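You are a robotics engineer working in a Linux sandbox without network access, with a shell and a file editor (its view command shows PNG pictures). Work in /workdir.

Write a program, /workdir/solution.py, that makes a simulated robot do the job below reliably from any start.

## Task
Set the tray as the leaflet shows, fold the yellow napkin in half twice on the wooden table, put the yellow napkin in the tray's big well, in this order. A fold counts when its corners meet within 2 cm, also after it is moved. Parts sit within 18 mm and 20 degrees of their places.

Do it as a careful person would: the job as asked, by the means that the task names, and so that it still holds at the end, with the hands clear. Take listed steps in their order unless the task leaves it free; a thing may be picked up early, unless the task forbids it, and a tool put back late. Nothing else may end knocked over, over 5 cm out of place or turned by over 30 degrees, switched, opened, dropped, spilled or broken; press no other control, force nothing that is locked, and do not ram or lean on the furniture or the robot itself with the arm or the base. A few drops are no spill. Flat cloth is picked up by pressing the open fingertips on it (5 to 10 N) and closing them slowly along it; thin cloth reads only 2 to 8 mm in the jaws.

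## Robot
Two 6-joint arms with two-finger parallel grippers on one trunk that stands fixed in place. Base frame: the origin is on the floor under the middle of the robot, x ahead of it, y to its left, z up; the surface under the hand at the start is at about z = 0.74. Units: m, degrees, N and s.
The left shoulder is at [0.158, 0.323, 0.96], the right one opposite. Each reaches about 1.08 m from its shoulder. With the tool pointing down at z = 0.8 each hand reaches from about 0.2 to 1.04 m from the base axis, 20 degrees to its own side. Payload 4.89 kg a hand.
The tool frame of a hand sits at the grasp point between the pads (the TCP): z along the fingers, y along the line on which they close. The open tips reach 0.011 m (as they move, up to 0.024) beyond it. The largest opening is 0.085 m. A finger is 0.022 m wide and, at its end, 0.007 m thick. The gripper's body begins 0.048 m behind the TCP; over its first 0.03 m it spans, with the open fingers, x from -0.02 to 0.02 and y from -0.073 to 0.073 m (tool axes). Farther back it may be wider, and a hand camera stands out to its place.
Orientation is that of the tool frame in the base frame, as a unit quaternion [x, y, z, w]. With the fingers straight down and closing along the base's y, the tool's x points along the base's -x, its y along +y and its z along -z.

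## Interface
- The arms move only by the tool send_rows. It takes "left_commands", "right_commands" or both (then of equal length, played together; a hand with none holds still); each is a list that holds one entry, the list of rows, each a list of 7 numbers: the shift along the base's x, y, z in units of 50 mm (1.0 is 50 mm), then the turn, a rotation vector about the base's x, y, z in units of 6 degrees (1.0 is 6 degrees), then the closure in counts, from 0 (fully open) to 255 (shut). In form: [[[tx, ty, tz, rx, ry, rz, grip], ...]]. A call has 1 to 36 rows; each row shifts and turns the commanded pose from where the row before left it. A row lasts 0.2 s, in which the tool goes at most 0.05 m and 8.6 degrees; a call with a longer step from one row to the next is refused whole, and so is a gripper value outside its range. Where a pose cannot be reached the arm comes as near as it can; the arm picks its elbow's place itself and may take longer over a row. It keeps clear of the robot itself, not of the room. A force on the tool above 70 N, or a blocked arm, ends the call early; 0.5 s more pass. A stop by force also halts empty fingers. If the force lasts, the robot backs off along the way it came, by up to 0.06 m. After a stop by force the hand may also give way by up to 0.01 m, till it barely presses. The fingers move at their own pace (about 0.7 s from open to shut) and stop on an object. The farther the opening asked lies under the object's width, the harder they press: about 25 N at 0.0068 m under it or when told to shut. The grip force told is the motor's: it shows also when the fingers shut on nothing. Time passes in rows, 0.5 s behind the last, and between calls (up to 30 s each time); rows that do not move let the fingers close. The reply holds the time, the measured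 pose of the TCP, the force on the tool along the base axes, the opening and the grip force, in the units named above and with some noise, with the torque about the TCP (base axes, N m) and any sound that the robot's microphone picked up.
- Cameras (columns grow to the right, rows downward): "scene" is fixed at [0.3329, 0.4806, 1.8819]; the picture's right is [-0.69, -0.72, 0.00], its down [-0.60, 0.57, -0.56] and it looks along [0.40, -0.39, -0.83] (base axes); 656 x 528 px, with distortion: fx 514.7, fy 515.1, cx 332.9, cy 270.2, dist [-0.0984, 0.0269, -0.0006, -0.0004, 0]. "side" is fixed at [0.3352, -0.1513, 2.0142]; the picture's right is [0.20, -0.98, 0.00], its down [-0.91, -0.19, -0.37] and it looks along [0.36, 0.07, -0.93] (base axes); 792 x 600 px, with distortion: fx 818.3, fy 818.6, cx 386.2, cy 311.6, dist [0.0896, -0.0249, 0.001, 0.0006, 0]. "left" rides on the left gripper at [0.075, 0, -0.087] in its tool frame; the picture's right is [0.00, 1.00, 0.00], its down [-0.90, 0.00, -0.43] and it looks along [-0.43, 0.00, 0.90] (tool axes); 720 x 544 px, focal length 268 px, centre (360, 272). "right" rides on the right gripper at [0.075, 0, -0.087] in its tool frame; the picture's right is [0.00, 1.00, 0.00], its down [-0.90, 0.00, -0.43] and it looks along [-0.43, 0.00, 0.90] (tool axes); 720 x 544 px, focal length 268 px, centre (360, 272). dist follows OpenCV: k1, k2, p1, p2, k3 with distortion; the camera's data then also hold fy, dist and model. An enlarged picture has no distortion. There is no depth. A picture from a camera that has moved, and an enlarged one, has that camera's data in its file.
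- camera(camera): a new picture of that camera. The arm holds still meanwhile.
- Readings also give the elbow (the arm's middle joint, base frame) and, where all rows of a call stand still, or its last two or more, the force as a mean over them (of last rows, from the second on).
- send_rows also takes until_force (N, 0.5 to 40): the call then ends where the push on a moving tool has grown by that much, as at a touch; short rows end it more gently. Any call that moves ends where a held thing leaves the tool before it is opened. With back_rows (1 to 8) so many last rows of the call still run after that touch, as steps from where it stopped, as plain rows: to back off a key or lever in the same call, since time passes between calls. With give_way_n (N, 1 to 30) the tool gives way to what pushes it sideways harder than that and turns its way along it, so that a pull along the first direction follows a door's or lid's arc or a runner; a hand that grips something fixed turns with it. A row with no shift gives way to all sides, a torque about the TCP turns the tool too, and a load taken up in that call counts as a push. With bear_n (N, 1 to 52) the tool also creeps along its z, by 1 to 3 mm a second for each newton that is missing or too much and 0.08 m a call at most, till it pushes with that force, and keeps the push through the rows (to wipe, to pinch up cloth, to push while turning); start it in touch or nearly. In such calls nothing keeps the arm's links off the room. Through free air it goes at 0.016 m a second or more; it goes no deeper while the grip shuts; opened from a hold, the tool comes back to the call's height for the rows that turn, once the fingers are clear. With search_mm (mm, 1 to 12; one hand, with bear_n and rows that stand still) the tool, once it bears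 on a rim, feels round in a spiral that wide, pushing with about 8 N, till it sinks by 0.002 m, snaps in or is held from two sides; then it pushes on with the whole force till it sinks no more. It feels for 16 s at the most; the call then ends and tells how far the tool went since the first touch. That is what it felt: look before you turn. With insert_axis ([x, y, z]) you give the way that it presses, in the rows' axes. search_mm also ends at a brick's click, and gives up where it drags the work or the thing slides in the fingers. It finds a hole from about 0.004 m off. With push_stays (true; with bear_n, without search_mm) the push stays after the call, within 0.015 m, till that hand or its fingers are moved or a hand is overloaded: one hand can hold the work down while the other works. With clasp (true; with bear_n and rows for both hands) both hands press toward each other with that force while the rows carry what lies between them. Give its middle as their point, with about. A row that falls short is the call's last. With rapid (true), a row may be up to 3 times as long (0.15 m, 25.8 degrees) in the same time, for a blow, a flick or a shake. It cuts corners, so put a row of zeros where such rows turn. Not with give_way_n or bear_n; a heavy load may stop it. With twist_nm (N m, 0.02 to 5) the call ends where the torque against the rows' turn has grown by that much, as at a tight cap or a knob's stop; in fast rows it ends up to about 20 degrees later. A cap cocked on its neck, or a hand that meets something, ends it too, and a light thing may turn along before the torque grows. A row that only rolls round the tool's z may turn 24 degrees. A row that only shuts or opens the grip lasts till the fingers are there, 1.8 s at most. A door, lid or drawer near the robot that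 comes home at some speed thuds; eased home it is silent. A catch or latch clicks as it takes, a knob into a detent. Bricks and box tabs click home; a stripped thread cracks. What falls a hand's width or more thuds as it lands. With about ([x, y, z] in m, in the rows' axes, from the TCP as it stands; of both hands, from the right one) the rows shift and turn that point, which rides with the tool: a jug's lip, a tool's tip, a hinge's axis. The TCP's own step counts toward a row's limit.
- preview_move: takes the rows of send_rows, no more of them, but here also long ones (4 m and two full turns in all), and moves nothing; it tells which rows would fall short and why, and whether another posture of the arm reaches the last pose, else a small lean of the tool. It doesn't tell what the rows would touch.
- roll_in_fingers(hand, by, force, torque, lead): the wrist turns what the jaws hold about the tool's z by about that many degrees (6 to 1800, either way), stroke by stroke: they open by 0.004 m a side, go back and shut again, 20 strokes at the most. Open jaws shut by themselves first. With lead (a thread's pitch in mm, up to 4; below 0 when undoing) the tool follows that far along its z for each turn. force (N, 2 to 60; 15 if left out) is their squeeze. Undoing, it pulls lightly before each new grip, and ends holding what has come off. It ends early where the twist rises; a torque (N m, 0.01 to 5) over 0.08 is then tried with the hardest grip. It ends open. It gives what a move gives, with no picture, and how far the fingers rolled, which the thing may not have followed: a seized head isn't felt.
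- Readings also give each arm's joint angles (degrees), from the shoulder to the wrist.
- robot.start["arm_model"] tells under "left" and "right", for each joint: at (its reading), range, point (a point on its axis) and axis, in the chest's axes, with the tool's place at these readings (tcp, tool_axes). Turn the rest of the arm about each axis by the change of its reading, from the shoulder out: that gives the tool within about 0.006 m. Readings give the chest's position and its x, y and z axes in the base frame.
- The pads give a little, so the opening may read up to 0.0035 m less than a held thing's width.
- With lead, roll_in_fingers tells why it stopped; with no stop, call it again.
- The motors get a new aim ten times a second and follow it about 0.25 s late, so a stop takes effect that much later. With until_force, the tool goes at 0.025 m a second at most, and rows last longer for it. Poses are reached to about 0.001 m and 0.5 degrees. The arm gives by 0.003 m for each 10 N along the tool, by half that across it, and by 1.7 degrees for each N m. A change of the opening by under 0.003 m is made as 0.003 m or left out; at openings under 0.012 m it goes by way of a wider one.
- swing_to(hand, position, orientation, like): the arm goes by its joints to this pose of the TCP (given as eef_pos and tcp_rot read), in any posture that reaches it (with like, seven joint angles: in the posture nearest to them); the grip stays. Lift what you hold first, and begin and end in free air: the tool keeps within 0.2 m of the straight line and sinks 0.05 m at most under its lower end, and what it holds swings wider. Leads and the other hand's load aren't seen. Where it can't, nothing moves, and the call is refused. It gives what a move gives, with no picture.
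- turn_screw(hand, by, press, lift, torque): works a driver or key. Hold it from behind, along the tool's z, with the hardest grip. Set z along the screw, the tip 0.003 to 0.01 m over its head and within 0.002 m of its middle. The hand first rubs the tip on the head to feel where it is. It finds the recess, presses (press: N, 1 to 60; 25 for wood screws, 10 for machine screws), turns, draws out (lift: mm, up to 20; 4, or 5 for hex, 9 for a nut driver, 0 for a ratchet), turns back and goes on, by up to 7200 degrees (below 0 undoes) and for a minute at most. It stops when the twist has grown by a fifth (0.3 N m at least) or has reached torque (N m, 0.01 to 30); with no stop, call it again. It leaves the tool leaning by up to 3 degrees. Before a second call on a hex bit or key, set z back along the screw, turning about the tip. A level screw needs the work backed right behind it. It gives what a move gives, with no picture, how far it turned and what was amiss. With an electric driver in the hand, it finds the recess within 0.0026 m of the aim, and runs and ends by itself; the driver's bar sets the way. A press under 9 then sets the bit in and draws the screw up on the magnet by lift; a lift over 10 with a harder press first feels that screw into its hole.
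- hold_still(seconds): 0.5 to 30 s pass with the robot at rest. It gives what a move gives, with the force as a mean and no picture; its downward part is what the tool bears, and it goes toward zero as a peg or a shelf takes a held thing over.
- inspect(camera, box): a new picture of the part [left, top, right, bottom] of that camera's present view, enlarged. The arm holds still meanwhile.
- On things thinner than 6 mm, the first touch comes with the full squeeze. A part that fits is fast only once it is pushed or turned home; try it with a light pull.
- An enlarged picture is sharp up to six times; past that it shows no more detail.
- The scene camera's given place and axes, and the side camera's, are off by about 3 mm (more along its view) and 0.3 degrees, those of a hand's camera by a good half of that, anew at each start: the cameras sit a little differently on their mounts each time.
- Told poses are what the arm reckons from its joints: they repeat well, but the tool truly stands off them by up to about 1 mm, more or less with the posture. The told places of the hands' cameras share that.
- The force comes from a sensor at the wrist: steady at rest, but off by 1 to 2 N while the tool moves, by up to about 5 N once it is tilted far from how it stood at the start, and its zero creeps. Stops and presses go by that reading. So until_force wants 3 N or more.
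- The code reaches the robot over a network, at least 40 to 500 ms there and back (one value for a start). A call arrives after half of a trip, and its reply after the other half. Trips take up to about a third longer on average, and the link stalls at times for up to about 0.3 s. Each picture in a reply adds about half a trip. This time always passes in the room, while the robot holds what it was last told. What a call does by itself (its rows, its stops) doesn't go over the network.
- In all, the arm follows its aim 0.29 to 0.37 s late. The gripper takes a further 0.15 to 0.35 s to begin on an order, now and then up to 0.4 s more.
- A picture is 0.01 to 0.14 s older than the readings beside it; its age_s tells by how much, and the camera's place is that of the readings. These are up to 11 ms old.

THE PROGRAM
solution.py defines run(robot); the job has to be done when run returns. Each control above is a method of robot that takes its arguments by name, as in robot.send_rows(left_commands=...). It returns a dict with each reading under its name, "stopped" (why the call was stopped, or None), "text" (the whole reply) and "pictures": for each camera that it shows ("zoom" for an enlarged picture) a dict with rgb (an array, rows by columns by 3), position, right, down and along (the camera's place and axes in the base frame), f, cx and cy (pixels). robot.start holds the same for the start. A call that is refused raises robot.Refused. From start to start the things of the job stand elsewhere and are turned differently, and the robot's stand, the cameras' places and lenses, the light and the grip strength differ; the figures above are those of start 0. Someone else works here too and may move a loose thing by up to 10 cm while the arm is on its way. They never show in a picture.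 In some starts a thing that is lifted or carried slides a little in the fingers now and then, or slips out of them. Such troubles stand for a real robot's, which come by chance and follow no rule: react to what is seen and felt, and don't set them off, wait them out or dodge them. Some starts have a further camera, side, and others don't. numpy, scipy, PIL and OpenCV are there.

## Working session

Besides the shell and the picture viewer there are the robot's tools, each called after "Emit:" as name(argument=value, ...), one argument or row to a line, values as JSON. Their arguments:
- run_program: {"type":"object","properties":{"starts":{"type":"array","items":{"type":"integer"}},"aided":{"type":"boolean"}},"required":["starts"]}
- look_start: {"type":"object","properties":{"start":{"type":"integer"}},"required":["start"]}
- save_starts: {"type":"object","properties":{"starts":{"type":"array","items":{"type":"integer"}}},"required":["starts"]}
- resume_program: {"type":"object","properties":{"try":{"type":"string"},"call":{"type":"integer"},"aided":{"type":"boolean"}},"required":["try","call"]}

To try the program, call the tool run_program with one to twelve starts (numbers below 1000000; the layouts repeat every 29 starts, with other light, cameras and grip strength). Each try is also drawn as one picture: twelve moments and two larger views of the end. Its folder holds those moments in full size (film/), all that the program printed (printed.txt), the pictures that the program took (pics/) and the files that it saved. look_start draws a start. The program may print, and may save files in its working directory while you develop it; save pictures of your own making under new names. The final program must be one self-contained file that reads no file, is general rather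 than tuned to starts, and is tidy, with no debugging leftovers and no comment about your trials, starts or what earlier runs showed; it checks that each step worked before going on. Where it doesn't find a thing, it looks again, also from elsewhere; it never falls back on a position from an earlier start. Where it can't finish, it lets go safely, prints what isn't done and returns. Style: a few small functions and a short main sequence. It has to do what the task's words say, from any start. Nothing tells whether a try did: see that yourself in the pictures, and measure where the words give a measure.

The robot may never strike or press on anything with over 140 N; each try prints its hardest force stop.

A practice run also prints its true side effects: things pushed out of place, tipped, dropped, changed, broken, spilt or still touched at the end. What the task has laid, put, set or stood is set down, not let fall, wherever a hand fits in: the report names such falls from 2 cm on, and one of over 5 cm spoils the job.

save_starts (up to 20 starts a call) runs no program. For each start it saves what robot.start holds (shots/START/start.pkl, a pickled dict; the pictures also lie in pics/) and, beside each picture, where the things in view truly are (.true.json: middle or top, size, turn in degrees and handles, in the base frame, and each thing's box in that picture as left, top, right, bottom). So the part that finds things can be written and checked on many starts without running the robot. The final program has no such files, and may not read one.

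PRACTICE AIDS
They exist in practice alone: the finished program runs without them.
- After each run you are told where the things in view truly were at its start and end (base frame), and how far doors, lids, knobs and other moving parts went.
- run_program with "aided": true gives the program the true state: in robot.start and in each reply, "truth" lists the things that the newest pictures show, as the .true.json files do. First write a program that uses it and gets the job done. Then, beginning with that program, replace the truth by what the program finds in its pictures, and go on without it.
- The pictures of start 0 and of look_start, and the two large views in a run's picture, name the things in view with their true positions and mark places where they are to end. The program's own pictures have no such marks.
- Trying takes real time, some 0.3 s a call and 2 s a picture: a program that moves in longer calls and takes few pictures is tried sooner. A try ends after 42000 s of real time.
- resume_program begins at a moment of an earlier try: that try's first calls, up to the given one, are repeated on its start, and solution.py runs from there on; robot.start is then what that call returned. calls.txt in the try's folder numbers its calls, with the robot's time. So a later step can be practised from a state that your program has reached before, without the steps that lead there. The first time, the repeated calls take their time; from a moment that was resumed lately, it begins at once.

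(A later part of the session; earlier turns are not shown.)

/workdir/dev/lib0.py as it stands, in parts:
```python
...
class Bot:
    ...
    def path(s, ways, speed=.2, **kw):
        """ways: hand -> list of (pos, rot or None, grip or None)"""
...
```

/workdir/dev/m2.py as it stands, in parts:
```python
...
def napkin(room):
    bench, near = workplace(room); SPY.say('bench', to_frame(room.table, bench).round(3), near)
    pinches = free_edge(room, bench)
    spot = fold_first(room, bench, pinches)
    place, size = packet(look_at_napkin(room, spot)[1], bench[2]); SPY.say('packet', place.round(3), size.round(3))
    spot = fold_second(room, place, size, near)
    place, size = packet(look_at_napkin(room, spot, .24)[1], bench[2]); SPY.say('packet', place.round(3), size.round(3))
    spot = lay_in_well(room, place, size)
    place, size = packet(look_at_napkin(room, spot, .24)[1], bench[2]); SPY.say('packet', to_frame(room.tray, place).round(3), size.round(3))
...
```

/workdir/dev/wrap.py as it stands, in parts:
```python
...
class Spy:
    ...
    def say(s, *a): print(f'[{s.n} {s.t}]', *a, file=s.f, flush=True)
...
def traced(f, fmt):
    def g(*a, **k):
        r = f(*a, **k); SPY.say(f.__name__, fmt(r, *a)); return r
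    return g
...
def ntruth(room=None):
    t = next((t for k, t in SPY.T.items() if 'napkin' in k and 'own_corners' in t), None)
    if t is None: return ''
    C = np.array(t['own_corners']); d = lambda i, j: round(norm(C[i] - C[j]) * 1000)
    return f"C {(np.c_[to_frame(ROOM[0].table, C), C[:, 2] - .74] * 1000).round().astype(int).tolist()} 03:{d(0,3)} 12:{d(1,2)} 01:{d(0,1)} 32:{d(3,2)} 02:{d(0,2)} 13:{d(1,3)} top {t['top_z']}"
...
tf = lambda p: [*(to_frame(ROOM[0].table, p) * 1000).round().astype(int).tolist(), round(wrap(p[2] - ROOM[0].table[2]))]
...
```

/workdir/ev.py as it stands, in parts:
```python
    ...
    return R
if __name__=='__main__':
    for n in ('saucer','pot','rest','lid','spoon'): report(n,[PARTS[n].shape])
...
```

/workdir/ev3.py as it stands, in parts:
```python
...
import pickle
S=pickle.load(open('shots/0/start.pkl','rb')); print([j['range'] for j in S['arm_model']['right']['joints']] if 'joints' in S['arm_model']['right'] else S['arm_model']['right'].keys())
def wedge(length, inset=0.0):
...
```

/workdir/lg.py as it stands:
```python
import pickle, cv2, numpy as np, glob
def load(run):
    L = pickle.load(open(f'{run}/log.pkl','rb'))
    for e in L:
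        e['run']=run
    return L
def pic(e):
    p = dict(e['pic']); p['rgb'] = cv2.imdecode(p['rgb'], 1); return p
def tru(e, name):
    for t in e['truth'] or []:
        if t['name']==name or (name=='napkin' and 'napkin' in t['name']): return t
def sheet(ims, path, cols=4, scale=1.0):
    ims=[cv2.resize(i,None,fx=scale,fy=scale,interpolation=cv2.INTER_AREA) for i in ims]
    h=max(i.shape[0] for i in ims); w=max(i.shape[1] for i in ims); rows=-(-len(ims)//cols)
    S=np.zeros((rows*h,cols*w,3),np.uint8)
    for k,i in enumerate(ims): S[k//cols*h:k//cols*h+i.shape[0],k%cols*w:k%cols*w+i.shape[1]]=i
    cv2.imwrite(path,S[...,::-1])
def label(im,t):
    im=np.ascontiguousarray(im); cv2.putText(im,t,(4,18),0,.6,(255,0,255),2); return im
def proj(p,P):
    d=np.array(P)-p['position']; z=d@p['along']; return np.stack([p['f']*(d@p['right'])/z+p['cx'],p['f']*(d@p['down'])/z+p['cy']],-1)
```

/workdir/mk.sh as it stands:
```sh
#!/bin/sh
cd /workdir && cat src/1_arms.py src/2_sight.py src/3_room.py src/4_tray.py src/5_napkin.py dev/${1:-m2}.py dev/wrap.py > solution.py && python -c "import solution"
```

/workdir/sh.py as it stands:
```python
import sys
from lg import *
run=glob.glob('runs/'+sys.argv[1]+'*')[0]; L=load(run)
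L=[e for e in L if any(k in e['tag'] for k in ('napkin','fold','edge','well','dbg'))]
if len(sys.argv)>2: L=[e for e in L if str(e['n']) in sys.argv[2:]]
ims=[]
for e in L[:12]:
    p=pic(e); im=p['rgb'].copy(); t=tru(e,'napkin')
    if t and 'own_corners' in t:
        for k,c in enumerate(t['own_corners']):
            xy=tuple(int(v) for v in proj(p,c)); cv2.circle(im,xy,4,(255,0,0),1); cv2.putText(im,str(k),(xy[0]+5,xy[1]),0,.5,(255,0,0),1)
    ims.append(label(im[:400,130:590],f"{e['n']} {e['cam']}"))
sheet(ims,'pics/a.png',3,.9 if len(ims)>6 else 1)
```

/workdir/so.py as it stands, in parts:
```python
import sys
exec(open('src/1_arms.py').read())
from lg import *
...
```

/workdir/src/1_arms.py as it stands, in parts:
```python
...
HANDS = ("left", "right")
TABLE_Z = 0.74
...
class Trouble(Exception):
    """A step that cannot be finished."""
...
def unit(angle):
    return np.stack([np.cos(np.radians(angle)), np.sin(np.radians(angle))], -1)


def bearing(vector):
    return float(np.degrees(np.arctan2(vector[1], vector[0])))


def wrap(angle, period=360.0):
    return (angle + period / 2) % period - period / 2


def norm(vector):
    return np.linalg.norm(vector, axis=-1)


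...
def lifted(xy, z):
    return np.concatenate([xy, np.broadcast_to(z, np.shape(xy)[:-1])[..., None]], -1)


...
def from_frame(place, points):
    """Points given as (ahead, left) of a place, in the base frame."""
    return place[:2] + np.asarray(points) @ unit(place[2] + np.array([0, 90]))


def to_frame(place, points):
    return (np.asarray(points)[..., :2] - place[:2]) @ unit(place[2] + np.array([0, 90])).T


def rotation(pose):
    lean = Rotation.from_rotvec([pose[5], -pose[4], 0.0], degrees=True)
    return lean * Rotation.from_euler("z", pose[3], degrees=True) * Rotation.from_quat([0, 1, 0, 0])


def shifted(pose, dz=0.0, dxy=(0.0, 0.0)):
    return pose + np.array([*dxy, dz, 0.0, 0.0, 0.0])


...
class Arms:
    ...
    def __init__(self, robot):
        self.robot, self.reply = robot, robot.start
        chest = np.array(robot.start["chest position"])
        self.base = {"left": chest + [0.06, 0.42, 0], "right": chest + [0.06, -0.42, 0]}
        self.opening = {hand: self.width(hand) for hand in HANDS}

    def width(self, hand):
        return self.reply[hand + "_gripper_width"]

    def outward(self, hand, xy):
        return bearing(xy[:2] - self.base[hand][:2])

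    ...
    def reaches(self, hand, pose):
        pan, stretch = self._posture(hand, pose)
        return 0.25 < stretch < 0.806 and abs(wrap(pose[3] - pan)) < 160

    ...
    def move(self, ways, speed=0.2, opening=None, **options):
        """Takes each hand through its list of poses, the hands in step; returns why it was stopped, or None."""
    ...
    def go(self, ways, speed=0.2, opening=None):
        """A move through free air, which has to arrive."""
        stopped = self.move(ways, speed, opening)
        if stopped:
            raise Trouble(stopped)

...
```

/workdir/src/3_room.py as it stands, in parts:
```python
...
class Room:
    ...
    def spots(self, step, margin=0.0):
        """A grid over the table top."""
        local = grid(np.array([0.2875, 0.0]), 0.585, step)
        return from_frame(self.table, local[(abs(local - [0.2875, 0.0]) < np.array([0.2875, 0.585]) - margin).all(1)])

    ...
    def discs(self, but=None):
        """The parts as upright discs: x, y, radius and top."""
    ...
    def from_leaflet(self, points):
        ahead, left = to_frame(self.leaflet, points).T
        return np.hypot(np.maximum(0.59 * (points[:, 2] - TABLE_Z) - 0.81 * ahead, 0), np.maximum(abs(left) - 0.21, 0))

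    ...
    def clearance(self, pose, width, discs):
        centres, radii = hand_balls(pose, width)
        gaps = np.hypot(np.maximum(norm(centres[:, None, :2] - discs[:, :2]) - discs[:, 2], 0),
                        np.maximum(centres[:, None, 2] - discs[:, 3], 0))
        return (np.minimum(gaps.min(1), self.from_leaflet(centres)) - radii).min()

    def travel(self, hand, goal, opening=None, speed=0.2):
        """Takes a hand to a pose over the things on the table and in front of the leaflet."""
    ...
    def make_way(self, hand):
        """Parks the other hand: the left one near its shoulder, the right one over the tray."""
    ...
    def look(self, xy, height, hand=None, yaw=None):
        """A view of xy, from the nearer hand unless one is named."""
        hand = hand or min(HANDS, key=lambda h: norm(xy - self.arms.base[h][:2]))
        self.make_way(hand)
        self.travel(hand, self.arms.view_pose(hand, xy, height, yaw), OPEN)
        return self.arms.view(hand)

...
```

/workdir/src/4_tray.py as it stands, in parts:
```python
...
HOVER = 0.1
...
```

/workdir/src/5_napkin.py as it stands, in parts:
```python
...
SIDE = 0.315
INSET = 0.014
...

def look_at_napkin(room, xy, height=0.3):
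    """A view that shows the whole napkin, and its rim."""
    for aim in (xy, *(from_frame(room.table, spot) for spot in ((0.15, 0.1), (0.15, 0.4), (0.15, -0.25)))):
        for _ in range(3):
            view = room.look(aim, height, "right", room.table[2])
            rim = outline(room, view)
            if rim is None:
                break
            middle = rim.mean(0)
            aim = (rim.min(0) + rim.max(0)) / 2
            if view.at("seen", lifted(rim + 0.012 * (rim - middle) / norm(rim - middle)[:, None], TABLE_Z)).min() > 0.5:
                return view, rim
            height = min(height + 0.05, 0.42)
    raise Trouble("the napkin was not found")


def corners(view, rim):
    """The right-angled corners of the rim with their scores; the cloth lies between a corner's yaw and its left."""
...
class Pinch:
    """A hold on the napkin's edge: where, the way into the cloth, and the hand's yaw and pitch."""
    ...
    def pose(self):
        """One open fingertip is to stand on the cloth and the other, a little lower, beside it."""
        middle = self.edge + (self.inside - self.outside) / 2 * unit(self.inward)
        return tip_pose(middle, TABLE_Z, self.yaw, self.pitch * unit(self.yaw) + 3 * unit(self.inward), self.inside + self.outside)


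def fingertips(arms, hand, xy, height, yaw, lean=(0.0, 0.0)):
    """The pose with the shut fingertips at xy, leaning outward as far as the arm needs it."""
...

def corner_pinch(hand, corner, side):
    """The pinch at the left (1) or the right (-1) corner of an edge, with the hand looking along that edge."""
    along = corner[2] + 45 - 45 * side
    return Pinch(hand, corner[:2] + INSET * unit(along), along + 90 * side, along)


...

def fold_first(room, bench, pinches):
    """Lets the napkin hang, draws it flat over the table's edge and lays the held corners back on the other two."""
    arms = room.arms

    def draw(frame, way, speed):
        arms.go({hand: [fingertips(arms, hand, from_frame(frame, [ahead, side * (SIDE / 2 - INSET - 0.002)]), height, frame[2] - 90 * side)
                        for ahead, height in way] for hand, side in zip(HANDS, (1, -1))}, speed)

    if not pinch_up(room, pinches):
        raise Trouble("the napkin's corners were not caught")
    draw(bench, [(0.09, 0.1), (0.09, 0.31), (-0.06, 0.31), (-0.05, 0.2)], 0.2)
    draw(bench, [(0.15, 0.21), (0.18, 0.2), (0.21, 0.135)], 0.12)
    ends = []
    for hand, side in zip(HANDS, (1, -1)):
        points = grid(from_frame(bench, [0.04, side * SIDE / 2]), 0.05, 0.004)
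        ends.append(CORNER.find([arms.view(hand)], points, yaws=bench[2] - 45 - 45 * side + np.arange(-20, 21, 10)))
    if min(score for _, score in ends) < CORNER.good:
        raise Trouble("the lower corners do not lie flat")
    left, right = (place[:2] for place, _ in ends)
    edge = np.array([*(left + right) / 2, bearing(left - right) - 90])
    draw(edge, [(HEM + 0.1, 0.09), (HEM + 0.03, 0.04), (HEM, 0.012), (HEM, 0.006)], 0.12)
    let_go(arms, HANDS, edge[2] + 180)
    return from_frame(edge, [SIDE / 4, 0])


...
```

View /workdir/pics/a.png

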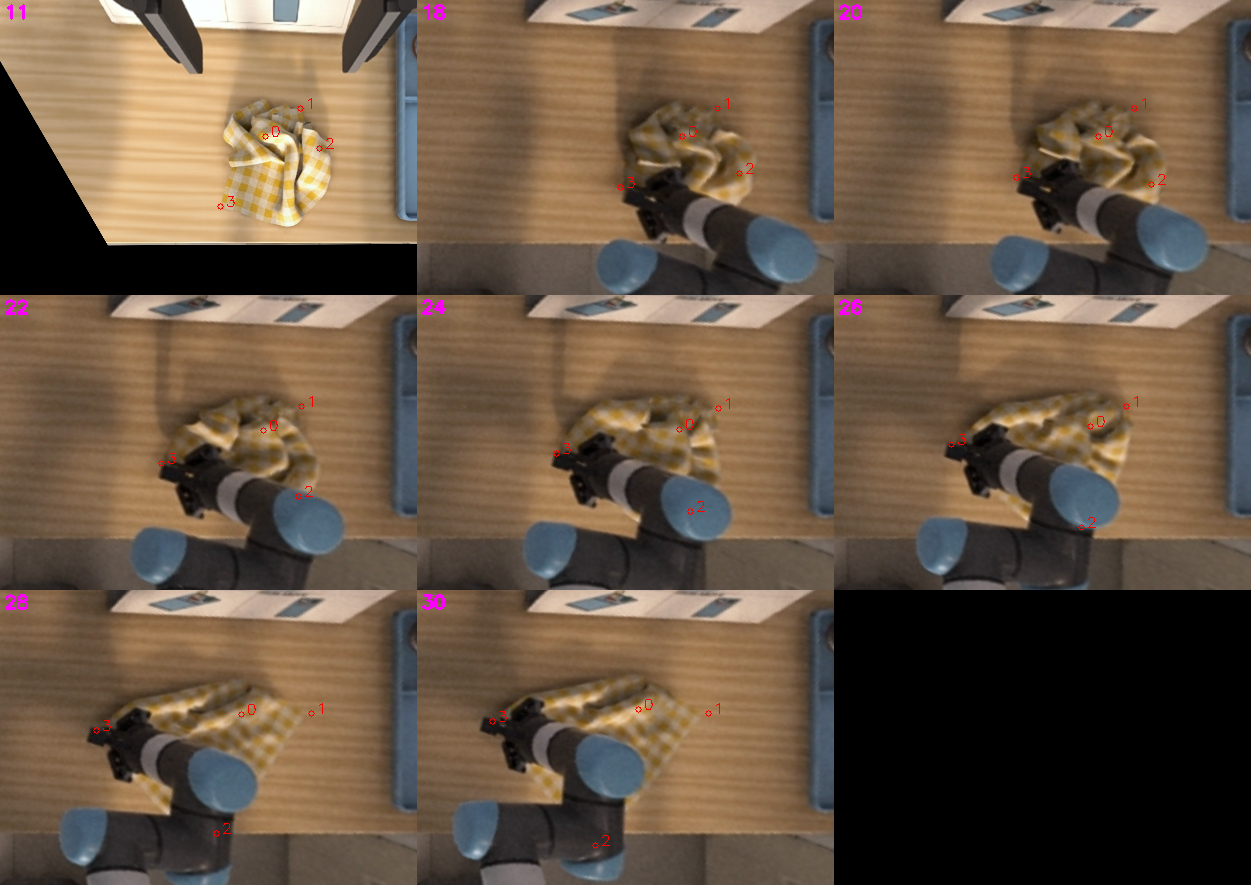

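```bash
cd /workdir && python - <<'EOF'
s=open('src/5_napkin.py').read()
a=s.index('def corner_pinch'); b=s.index('def fold_first')
s=s[:a]+'''def corner_pinch(room, hand, corner):
    """The hand's pinch at its end of an edge, looking along that edge; None if it cannot get there."""
    side = 1 if hand == "left" else -1
    along = corner[2] + 45 - 45 * side
    for pitch in (0, 8, 16, 24):
        pinch = Pinch(hand, corner[:2] + INSET * unit(along), along + 90 * side, along, pitch)
        if room.arms.reaches(hand, pinch.pose()) and room.clearance(pinch.pose(), 0.04, room.discs()) > 0.005:
            return pinch if to_frame(room.table, corner)[0] > 0.008 else None
    return None


def elbow_room(room, hand, points, reach):
    """How far these points lie inside the part of the table where the hand can work."""
    ahead, left = to_frame(room.table, points).T
    return np.min([reach - norm(points - room.arms.base[hand][:2]), ahead - 0.015, 0.56 - ahead, 0.56 - left,
                   room.from_leaflet(lifted(points, TABLE_Z)) - 0.04, to_frame(room.tray, points)[:, 1] - 0.14], 0)


def slide_plan(room, rim, found):
    """The hand, corner and goal of the slide that spreads the napkin and brings two of its corners into reach."""
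    plans = []
    for (corner, score), hand in product(found, HANDS):
        start, tail = corner[:2] + 0.03 * unit(corner[2] + 45), rim[norm(rim - corner[:2]).argmax()]
        goals = room.spots(0.015, 0.03)
        goals = goals[norm(goals - tail) > max(1.36 * SIDE, norm(start - tail) + 0.01)]
        half = (goals - tail) / norm(goals - tail)[:, None] * SIDE / np.sqrt(2)
        square = [goals - 0.865 * half + side for side in (half, half @ [[0, 1], [-1, 0]], -half, half @ [[0, -1], [1, 0]])]
        pairs = [np.min([elbow_room(room, "left", left, 0.93), elbow_room(room, "right", right, 0.925),
                         (left - right) @ unit(room.table[2] + 90) - 0.12], 0) for left, right in zip(square, square[1:] + square[:1])]
        track = np.min([elbow_room(room, hand, start + share * (goals - start), 0.99) for share in np.linspace(0, 1, 6)], 0)
        worth = np.minimum(np.max(pairs, 0), 0.04) + 0.3 * score - 0.1 * norm(goals - start) + np.minimum(track, 0.01)
        worth[(track < -0.005) | (to_frame(room.table, goals - half)[:, 0] < 0.17)] = -np.inf
        if len(goals):
            plans.append((worth.max(), hand, start, goals[worth.argmax()]))
    worth, *plan = max(plans, key=lambda plan: plan[0], default=[-np.inf])
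    if worth == -np.inf:
        raise Trouble("no corner of the napkin can be pulled")
    return plan


def slide(room, hand, start, goal):
    """Presses the shut fingertips on the cloth and draws it over the table."""
    arms = room.arms
    way = [fingertips(arms, hand, xy, 0.0, arms.outward(hand, start)) for xy in np.linspace(start, goal, 4)]
    room.make_way(hand)
    room.travel(hand, shifted(way[0], 0.07), 0.0)
    arms.go({hand: [shifted(way[0], 0.012)]}, 0.12)
    arms.move({hand: [shifted(way[0], -0.005)]}, 0.02, until_force=4)
    arms.move({hand: [shifted(pose, arms.pose(hand)[2] - way[0][2]) for pose in way[1:]]}, 0.07, bear_n=5)
    arms.go({hand: [shifted(arms.pose(hand), 0.02), shifted(arms.pose(hand), HOVER)]}, 0.12)


def free_edge(room, spot):
    """Spreads the napkin till one whole edge lies straight and free; returns a pinch for each of its ends."""
    for _ in range(6):
        view, rim = look_at_napkin(room, spot)
        found, pairs = corners(view, rim), []
        for (left, first), (right, second) in product(found, found):
            edge, along = right[:2] - left[:2], bearing(right[:2] - left[:2])
            if (abs(norm(edge) - SIDE) < 0.014 and max(abs(wrap(left[2] - along)), abs(wrap(right[2] - 90 - along))) < 14
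                    and abs(wrap(along + 90 - room.table[2])) < 75):
                pairs.append((first + second, [corner_pinch(room, "left", left), corner_pinch(room, "right", right)]))
        for _, pinches in sorted(pairs, key=lambda pair: -pair[0]):
            if all(pinches):
                return pinches
        hand, start, goal = slide_plan(room, rim, found)
        slide(room, hand, start, goal)
        spot = goal + 0.2 * unit(bearing(rim.mean(0) - goal))
    raise Trouble("no edge of the napkin came free")


'''+s[b:]
s=s.replace('''def look_at_napkin(room, xy, height=0.3):''','''def look_at_napkin(room, xy, height=0.34):''')
s=s.replace('''            view = room.look(aim, height, "right", room.table[2])''','''            view = room.look(aim, height, yaw=room.table[2])''')
open('src/5_napkin.py','w').write(s)
s=open('dev/m2.py').read().replace('free_edge(room, bench)','free_edge(room, room.heap.mean(0))'); open('dev/m2.py','w').write(s)
open('dev/wrap.py','a').write('''    slide = traced(slide, lambda r, room, hand, a, b: f'{hand} {tf([*a, 0])[:2]} {tf([*b, 0])[:2]}')
    _lg = let_go
    def let_go(arms, hands, *a):
        arms.view(hands[0]); SPY.say('held', ntruth(), [round(arms.width(h) * 1000, 1) for h in hands]); _lg(arms, hands, *a)
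''')
EOF
./mk.sh
```

```text
(no output)
```

Emit:
resume_program(
  try="016_start13",
  call=172,
  aided=true,
)

```text
start 13: the program ran to its end; ended at 484 s after 81 calls; force stops 0; side effects: none; picture: runs/020_start13/film.png
truly, at the start (base frame, m): small saucer middle [0.893, 0.141, 0.745], turned -80.0 degrees; small pudding glass middle [0.676, 0.157, 0.774], turned -18.0 degrees; crumb pot middle [0.674, 0.368, 0.757], turned -100.0 degrees; spoon rest middle [0.928, -0.113, 0.746], turned -101.0 degrees; crumb pot lid middle [0.867, 0.335, 0.753], turned -42.0 degrees; red sundae spoon middle [0.783, 0.154, 0.746], turned -107.0 degrees; yellow napkin middle [0.764, -0.091, 0.755], its own corners [[0.795, -0.072, 0.741], [0.845, -0.135, 0.747], [0.773, -0.17, 0.741], [0.668, 0.009, 0.741]], 34% lying open; wooden table top [0.898, -0.095, 0.74], turned -90.0 degrees; tray's big well top [0.753, -0.42, 0.745], turned -90.0 degrees; serving tray middle [0.825, -0.42, 0.749], turned -90.0 degrees
truly, at the end (base frame, m): small saucer middle [0.957, -0.37, 0.749], turned -168.0 degrees; small pudding glass middle [0.954, -0.37, 0.786], turned -62.0 degrees; crumb pot middle [0.956, -0.47, 0.762], turned 158.0 degrees; spoon rest middle [0.904, -0.42, 0.751], turned -90.0 degrees; crumb pot lid middle [0.97, -0.471, 0.793], turned -118.0 degrees; red sundae spoon middle [0.892, -0.434, 0.764], turned -90.0 degrees; yellow napkin middle [0.753, -0.391, 0.754], its own corners [[0.669, -0.285, 0.741], [0.669, -0.468, 0.746], [0.683, -0.49, 0.758], [0.813, -0.372, 0.772]], 33% lying open; wooden table top [0.898, -0.095, 0.74], turned -90.0 degrees; tray's big well top [0.753, -0.42, 0.745], turned -90.0 degrees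; serving tray middle [0.825, -0.42, 0.749], turned -90.0 degrees
```

```bash
cd /workdir && cut -c1-200 runs/020_start13/trace.txt | tail -n +2; python sh.py 020
```

```text
[8 317.0] bench [-0.    0.21] right
[11 324.7] look_at_napkin C [[191, 24, 1], [240, -39, 7], [168, -74, 1], [64, 106, 1]] 03:151 12:80 01:81 32:208 02:100 13:228 top 0.79
[11 324.7] corners [65, 107, -106]:0.98 [34, -39, 14]:0.61 [34, 15, -21]:0.70 [181, -86, 98]:0.61 [75, -78, -19]:0.67 [259, 21, 111]:0.63
[17 345.5] slide left [79, 81] [318, 390]
[23 351.2] look_at_napkin C [[291, 145, 1], [249, 20, 1], [59, 267, 1], [324, 425, 3]] 03:283 12:311 01:132 32:309 02:263 13:413 top 0.775
[23 351.2] corners [249, 19, 40]:0.99 [61, 266, -56]:0.98 [327, 425, -148]:0.95 [356, 113, 84]:0.74
[30 370.1] pinch_up left [69, 254, 34] w1.6 right [240, 30, 40] w1.6
[36 382.2] held C [[35, 50, 11], [54, 60, 5], [54, 356, 14], [32, 360, 1]] 03:310 12:296 01:22 32:26 02:307 13:301 top 0.756 [1.6, 1.6]
[46 403.1] look_at_napkin C [[31, 49, 6], [44, 65, 1], [26, 357, 7], [33, 360, 1]] 03:311 12:293 01:21 32:10 02:308 13:295 top 0.753
[46 403.1] packet [0.71  0.105 0.327] [0.156 0.318]
[53 422.5] pinch_up left [170, 361, -90] w2.1 right [42, 361, -90] w1.6
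[55 428.3] held C [[31, 44, 0], [47, 60, 1], [43, 61, 6], [132, 148, 5]] 03:146 12:6 01:23 32:125 02:22 13:123 top 0.771 [2.1, 1.6]
[65 447.6] look_at_napkin C [[34, 25, 1], [50, 45, 1], [42, 12, 8], [126, 135, 4]] 03:143 12:34 01:26 32:148 02:17 13:118 top 0.763
[65 447.6] packet [ 7.090e-01 -4.000e-03  7.922e+00] [0.162 0.166]
[70 461.9] pinch_up right [36, 0, 53] w2.1
[73 471.6] held C [[63, -188, 1], [71, -360, 7], [97, -374, 24], [205, -278, 35]] 03:171 12:34 01:172 32:145 02:191 13:159 top 0.781 [2.1]
[81 483.7] look_at_napkin C [[63, -188, 1], [62, -371, 6], [76, -393, 18], [207, -276, 32]] 03:171 12:29 01:183 32:176 02:206 13:175 top 0.78
[81 483.7] packet [-0.067  0.037] [0.177 0.256]
[81 483.7] real 1216
```

View /workdir/pics/a.png

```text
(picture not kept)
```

```bash
cd /workdir && cat > ik.py <<'EOF'
exec(open('src/1_arms.py').read())
import pickle
from scipy.optimize import least_squares
S=pickle.load(open('shots/0/start.pkl','rb')); CH=np.array(S['chest position'])
IDX=[0,1,3,4,5,6]
def fk(hand,q):
    M=S['arm_model'][hand]; R=Rotation.identity(); t=np.zeros(3); pts=[]
    for j,a in zip(IDX,q):
        p=np.array(M['point'][j]); pts.append(R.apply(p)+t+CH)
        r=Rotation.from_rotvec(np.array(M['axis'][j])*(a-M['at'][j]),degrees=True)
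        t=R.apply(p-r.apply(p))+t; R=R*r
    return R.apply(M['tcp'])+t+CH, R*Rotation.from_matrix(np.array(M['tool_axes']).T), np.array(pts)
def ik(hand,pose,q):
    def f(q):
        p,R,_=fk(hand,q); return np.r_[(p-pose[:3])*5,(R*rotation(pose).inv()).as_rotvec()]
    r=least_squares(f,q,x_scale=30); return r.x,np.abs(r.fun).max()
def follow(hand,poses,q=None,n=6):
    q=np.array(S['arm_model'][hand]['at'])[IDX] if q is None else q; out=[]
    q,_=ik(hand,poses[0],q)
    for a,b in zip(poses,poses[1:]):
        for s in np.linspace(0,1,n+1)[1:]: q,e=ik(hand,a+(b-a)*s,q)
        out.append((q.copy(),e))
    return out
TABLES=dict(n1=np.array([.61,-.095,0]),n2=np.array([.66,-.045,0]),n3=np.array([.61,.005,0]),rot=np.array([*from_frame(np.array([.393,-.774,-45]),[-.215,.325]),-45]))
def P(T,u,v,h,yaw,lean,ldir=0):
    p=np.array([*from_frame(T,[u,v]),TABLE_Z+h,T[2]+yaw,*(lean*unit(T[2]+ldir))]); p[:3]-=.024*rotation(p).apply([0,0,1]); return p
if __name__=='__main__':
  for name,T in TABLES.items():
    for v0 in ((.1,) if name!='rot' else (.15,.25)):
        print(name,v0)
        for tag,hand,way in [
          ('L scoop,turn','left',[P(T,0,v0+.14,.2,0,0),P(T,-.05,v0+.14,.1,-90,0),P(T,0,v0+.14,0,-90,55),P(T,0,v0+.14,0,-90,85),P(T,0,v0,.12,0,85),P(T,0,v0-.14,0,90,85)]),
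          ('L turn other','left',[P(T,0,v0+.14,.2,0,0),P(T,-.05,v0+.14,.1,90,0),P(T,0,v0+.14,0,90,85),P(T,0,v0,.12,0,85),P(T,0,v0-.14,0,-90,85)]),
          ('R scoop','right',[P(T,0,v0-.14,.2,0,0),P(T,-.05,v0-.14,.1,90,0),P(T,0,v0-.14,0,90,55)]),
          ('R diag','right',[P(T,0,v0-.14,.2,0,0),P(T,-.05,v0-.14,.1,135,0),P(T,0,v0-.14,0,135,55,45)]),
          ('R diag2','right',[P(T,0,v0-.14,.2,0,0),P(T,-.05,v0-.14,.1,-45,0),P(T,0,v0-.14,0,-45,55,45)])]:
            print('  ',tag,*[f"{q.round().astype(int).tolist()}{'!' if e>.003 else ''}".replace(' ','') for q,e in follow(hand,way)[1:]])
EOF
python ik.py; python - <<'EOF'
import sys; sys.path.insert(0,'/workdir')
from lg import *
import pickle
ims=[label(pickle.load(open(f'/workdir/shots/{s}/start.pkl','rb'))['pictures']['right']['rgb'][:300,100:620].copy(),str(s)) for s in range(20)]
sheet(ims,'/workdir/pics/a.png',5,.5)
EOF
```

```text
n1 0.1
   L scoop,turn [22,55,125,233,107,-77] [24,77,110,272,114,-88] [40,62,104,249,130,4] [50,83,71,236,140,96]
   L turn other [24,77,110,272,114,92] [40,62,104,249,130,4] [50,83,71,236,140,-84]
   R scoop [23,55,124,232,109,-76]
   R diag [0,53,129,228,54,-120]
   R diag2 [0,53,129,228,54,60]
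n2 0.1
   L scoop,turn [13,55,123,232,101,-83] [14,77,109,271,104,-89] [32,61,105,250,122,3] [44,82,75,239,133,95]
   L turn other [14,77,109,271,104,91] [32,61,105,250,122,3] [44,82,75,239,133,-85]
   R scoop [26,56,113,221,111,-74]
   R diag [6,54,118,221,59,-115]
   R diag2 [6,54,118,221,59,65]
n3 0.1
   L scoop,turn [7,56,133,243,96,-86] [8,80,118,283,98,-89] [29,60,116,260,119,3] [43,78,88,250,133,95]
   L turn other [8,80,118,283,98,91] [29,60,116,260,119,3] [43,78,88,250,133,-85]
   R scoop [34,56,113,219,117,-69]
   R diag [13,55,121,226,64,-110]
   R diag2 [13,55,121,226,64,70]
rot 0.15
   L scoop,turn [32,63,87,205,80,-97] [31,81,75,242,77,-91] [45,68,82,235,90,0] [58,86,62,232,103,91]
   L turn other [31,81,75,242,77,89] [45,68,82,235,90,0] [58,86,62,232,103,-89]
   R scoop [11,56,144,239,133,-49]
   R diag [-31,81,156,288,65,-109]
   R diag2 [-31,81,156,288,65,71]
rot 0.25
   L scoop,turn [24,64,86,202,73,-102] [22,82,73,240,67,-92] [35,67,85,237,80,-1] [49,83,70,238,94,90]
   L turn other [22,82,73,240,67,88] [35,67,85,237,80,-1] [49,83,70,238,94,-90]
   R scoop [19,50,131,213,138,-40]
   R diag [-6,62,145,261,85,-94]
   R diag2 [-6,62,145,261,85,86]
```

View /workdir/pics/a.png

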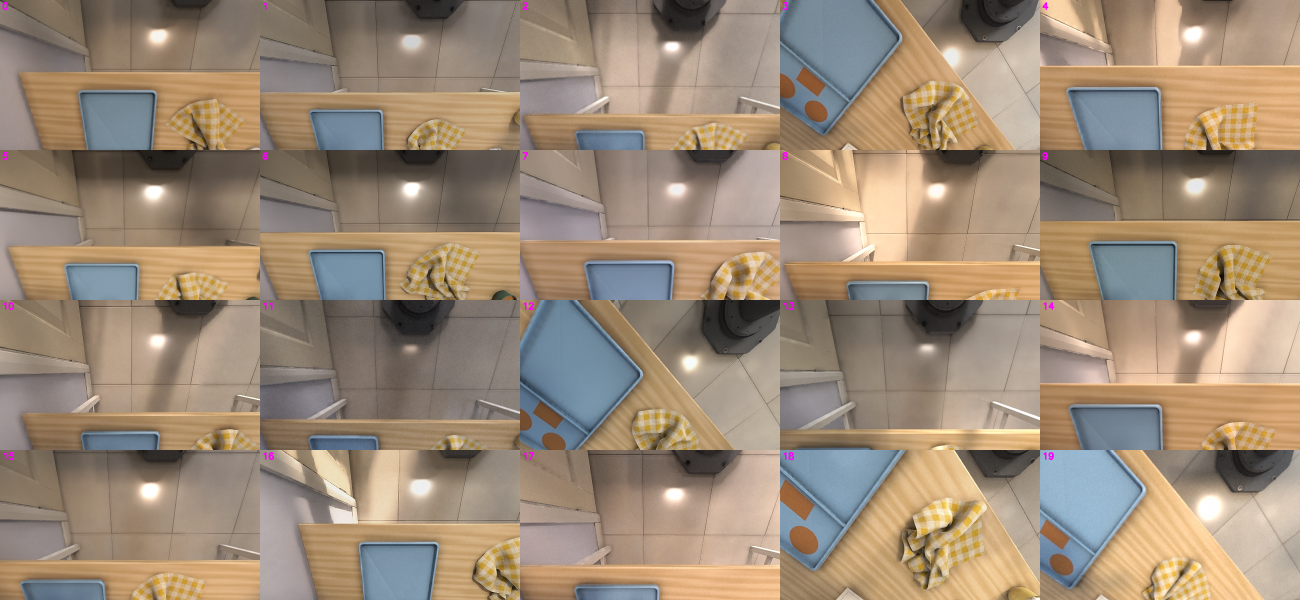

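```bash
cd /workdir && ls && cat mk.sh && wc -l src/* dev/* && cat src/1_arms.py
```

```text
data.py
dev
ev.py
ev2.py
ev3.py
geo.py
ik.py
last.py
lay.py
lg.py
mk.sh
mont.py
pics
runs
sh.py
shots
so.py
solution.py
src
start0
tr.py
tv.py
#!/bin/sh
cd /workdir && cat src/1_arms.py src/2_sight.py src/3_room.py src/4_tray.py src/5_napkin.py dev/${1:-m2}.py dev/wrap.py > solution.py && python -c "import solution"
   201 src/1_arms.py
   160 src/2_sight.py
   147 src/3_room.py
   247 src/4_tray.py
   251 src/5_napkin.py
    49 dev/cl.py
   138 dev/core.py
    20 dev/e1.py
   134 dev/e10.py
   106 dev/e11.py
   120 dev/e2.py
     6 dev/e3.py
    11 dev/e4.py
    27 dev/e5.py
    32 dev/e6.py
    34 dev/e7.py
    11 dev/e8.py
    55 dev/e9.py
    52 dev/lib0.py
    12 dev/m1.py
    26 dev/m2.py
    26 dev/m3.py
   138 dev/vis.py
    68 dev/wrap.py
  2071 total
"""Sets the dessert tray as its leaflet shows, folds the napkin twice and lays it in the big well."""
from dataclasses import dataclass
from itertools import product

import cv2
import numpy as np
from scipy.ndimage import map_coordinates
from scipy.spatial.transform import Rotation

HANDS = ("left", "right")
TABLE_Z = 0.74
FLOOR_Z = 0.745
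OPEN = 0.085


class Trouble(Exception):
    """A step that cannot be finished."""


# ---------------------------------------------------------------- geometry
# A place is [x, y, yaw]. A hand's pose is [x, y, z, yaw, lean x, lean y]: it looks toward yaw,
# closes across it, and its fingers point away from straight down by the lean vector (degrees).

def unit(angle):
    return np.stack([np.cos(np.radians(angle)), np.sin(np.radians(angle))], -1)


def bearing(vector):
    return float(np.degrees(np.arctan2(vector[1], vector[0])))


def wrap(angle, period=360.0):
    return (angle + period / 2) % period - period / 2


def norm(vector):
    return np.linalg.norm(vector, axis=-1)


def ramp(value, low, high):
    return np.clip((value - low) / (high - low), 0.0, 1.0)


def lifted(xy, z):
    return np.concatenate([xy, np.broadcast_to(z, np.shape(xy)[:-1])[..., None]], -1)


def grid(middle, half, step):
    steps = np.arange(-round(half / step), round(half / step) + 1) * step
    return np.stack(np.meshgrid(steps, steps), -1).reshape(-1, 2) + middle[:2]


def from_frame(place, points):
    """Points given as (ahead, left) of a place, in the base frame."""
    return place[:2] + np.asarray(points) @ unit(place[2] + np.array([0, 90]))


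def to_frame(place, points):
    return (np.asarray(points)[..., :2] - place[:2]) @ unit(place[2] + np.array([0, 90])).T


def rotation(pose):
    lean = Rotation.from_rotvec([pose[5], -pose[4], 0.0], degrees=True)
    return lean * Rotation.from_euler("z", pose[3], degrees=True) * Rotation.from_quat([0, 1, 0, 0])


def shifted(pose, dz=0.0, dxy=(0.0, 0.0)):
    return pose + np.array([*dxy, dz, 0.0, 0.0, 0.0])


def tip_length(width):
    """How far the fingertips reach beyond the TCP at this opening."""
    return np.sqrt(0.057 ** 2 - (width / 2 - 0.0055) ** 2) - 0.0325


def tip_pose(xy, z, yaw, lean, width):
    """The pose that has the fingertips round xy with their lowest corner at height z."""
    pose = np.array([*xy, z, yaw, *lean], float)
    x, y, along = rotation(pose).as_matrix().T
    pose[:2] -= (tip_length(width) - 0.005) * along[:2]
    pose[2] += -tip_length(width) * along[2] + 0.011 * abs(x[2]) + (width / 2 + 0.007) * abs(y[2])
    return pose


def hand_balls(pose, width):
    """Balls (centres, radii) that cover the fingers, the gripper, its camera and the wrist."""
    tip = tip_length(width)
    balls = [(0, 0, -0.085, 0.04), (0, 0, -0.13, 0.045), (0, 0, -0.18, 0.05), (0, 0, -0.24, 0.06), (0.08, 0, -0.095, 0.03)]
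    for side in (1, -1):
        balls += [(0, side * (width / 2 + 0.002), tip - 0.008, 0.011), (0, side * (width / 2 + 0.008), tip - 0.035, 0.015),
                  (0, side * (width / 4 + 0.032), -0.04, 0.018), (0, side * 0.053, -0.065, 0.02)]
    balls = np.array(balls)
    return pose[:3] + rotation(pose).apply(balls[:, :3]), balls[:, 3]


# ---------------------------------------------------------------- arms

class Arms:
    """Moves the two arms and keeps their newest readings."""

    def __init__(self, robot):
        self.robot, self.reply = robot, robot.start
        chest = np.array(robot.start["chest position"])
        self.base = {"left": chest + [0.06, 0.42, 0], "right": chest + [0.06, -0.42, 0]}
        self.opening = {hand: self.width(hand) for hand in HANDS}

    def width(self, hand):
        return self.reply[hand + "_gripper_width"]

    def outward(self, hand, xy):
        return bearing(xy[:2] - self.base[hand][:2])

    def pose(self, hand):
        place, turn = self.reply[hand + "_eef_pos"], Rotation.from_quat(self.reply[hand + "_tcp_rot"])
        along = turn.apply([0, 0, 1])
        lean = along[:2] / max(norm(along[:2]), 1e-9) * np.degrees(np.arccos(np.clip(-along[2], -1, 1)))
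        spin = Rotation.from_rotvec([-lean[1], lean[0], 0.0], degrees=True) * turn
        return np.array([*place, bearing(spin.apply([-1, 0, 0])), *lean])

    def _posture(self, hand, pose):
        """The arm's bearing, and its stretch from the shoulder to the first wrist joint."""
        along = rotation(pose).apply([0, 0, 1])
        wrist = pose[:3] - 0.242 * along - self.base[hand]
        aside = np.degrees(np.arcsin(min(1.0, 0.134 / norm(wrist[:2]))))
        pan = bearing(wrist) + (aside if hand == "left" else -aside)
        link = np.array([-along[2], along[:2] @ unit(pan)])
        return pan, norm([wrist[:2] @ unit(pan), wrist[2]] - 0.1 * link / norm(link))

    def reaches(self, hand, pose):
        pan, stretch = self._posture(hand, pose)
        return 0.25 < stretch < 0.806 and abs(wrap(pose[3] - pan)) < 160

    def within_reach(self, hand, pose):
        """The pose, drawn toward the shoulder as far as the arm needs it."""
        for _ in range(4):
            excess = self._posture(hand, pose)[1] - 0.809
            if excess <= 0:
                break
            pose = shifted(pose, 0, -excess * unit(self.outward(hand, pose)))
        return pose

    def _unwound(self, hand, pose):
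        pan = self._posture(hand, pose)[0]
        return np.array([*pose[:3], pan + wrap(pose[3] - pan), *pose[4:]])

    def send(self, rows, **options):
        """Plays rows of (shift, turn, opening) for each hand; returns why they were stopped, or None."""
        for first in range(0, len(next(iter(rows.values()))), 36):
            commands = {hand + "_commands": [[[*map(float, shift / 0.05), *map(float, turn / 6),
                                               float(np.clip(255 * (1 - width / OPEN), 0, 255))]
                                              for shift, turn, width in steps[first:first + 36]]] for hand, steps in rows.items()}
            self.reply = self.robot.send_rows(**commands, **options)
            if self.reply["stopped"]:
                break
        return self.reply["stopped"]

    def move(self, ways, speed=0.2, opening=None, **options):
        """Takes each hand through its list of poses, the hands in step; returns why it was stopped, or None."""
        if opening is not None:
            self.opening.update({hand: opening for hand in ways})
        ways = {hand: np.array([self._unwound(hand, pose) for pose in [self.pose(hand), *(self.within_reach(hand, p) for p in way)]])
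                for hand, way in ways.items()}
        legs = np.abs([np.diff(way, axis=0) for way in ways.values()])
        need = np.maximum(norm(legs[..., :3]) / (0.2 * speed), (legs[..., 3] + norm(legs[..., 4:])) / 8).max(0)
        marks = np.concatenate([[0], np.cumsum(np.maximum(np.ceil(need), 1))])
        rows = {}
        for hand, way in ways.items():
            poses = np.array([np.interp(np.arange(marks[-1] + 1), marks, column) for column in way.T]).T
            poses = [poses[0], *(self.within_reach(hand, pose) for pose in poses[1:])]
            rows[hand] = [(b[:3] - a[:3], (rotation(b) * rotation(a).inv()).as_rotvec(degrees=True), self.opening[hand])
                          for a, b in zip(poses, poses[1:])]
        stopped = self.send(rows, **options)
        if not stopped and any(norm(self.pose(hand)[:3] - way[-1, :3]) > 0.012 for hand, way in ways.items()):
            return "the arm fell short"
        return stopped

    def go(self, ways, speed=0.2, opening=None):
        """A move through free air, which has to arrive."""
        stopped = self.move(ways, speed, opening)
        if stopped:
            raise Trouble(stopped)

    def jaws(self, hands, width, shift=(0.0, 0.0), steps=1, **options):
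        """Brings the fingers to this opening while the hands shift by so much."""
        self.opening.update({hand: width for hand in hands})
        return self.send({hand: [(np.array([*shift, 0.0]) / steps, np.zeros(3), w)
                                 for w in np.linspace(self.width(hand), width, steps + 1)[1:]] for hand in hands}, **options)

    def view(self, camera):
        return View(self.robot.camera(camera=camera)["pictures"][camera])

    def view_pose(self, hand, xy, height, yaw=None):
        """A pose whose camera, this high over the table, has xy in the clear part of its picture."""
        yaw = self.outward(hand, xy) if yaw is None else yaw
        for pitch in range(0, 35, 5):
            pose = np.array([0, 0, 0, yaw, *(pitch * unit(yaw))], float)
            camera = [*(xy - height * np.tan(np.radians(pitch + 5)) * unit(yaw)), TABLE_Z + height]
            pose[:3] = camera - rotation(pose).apply([0.075, 0, -0.087])
            if self.reaches(hand, pose):
                break
        return pose
```

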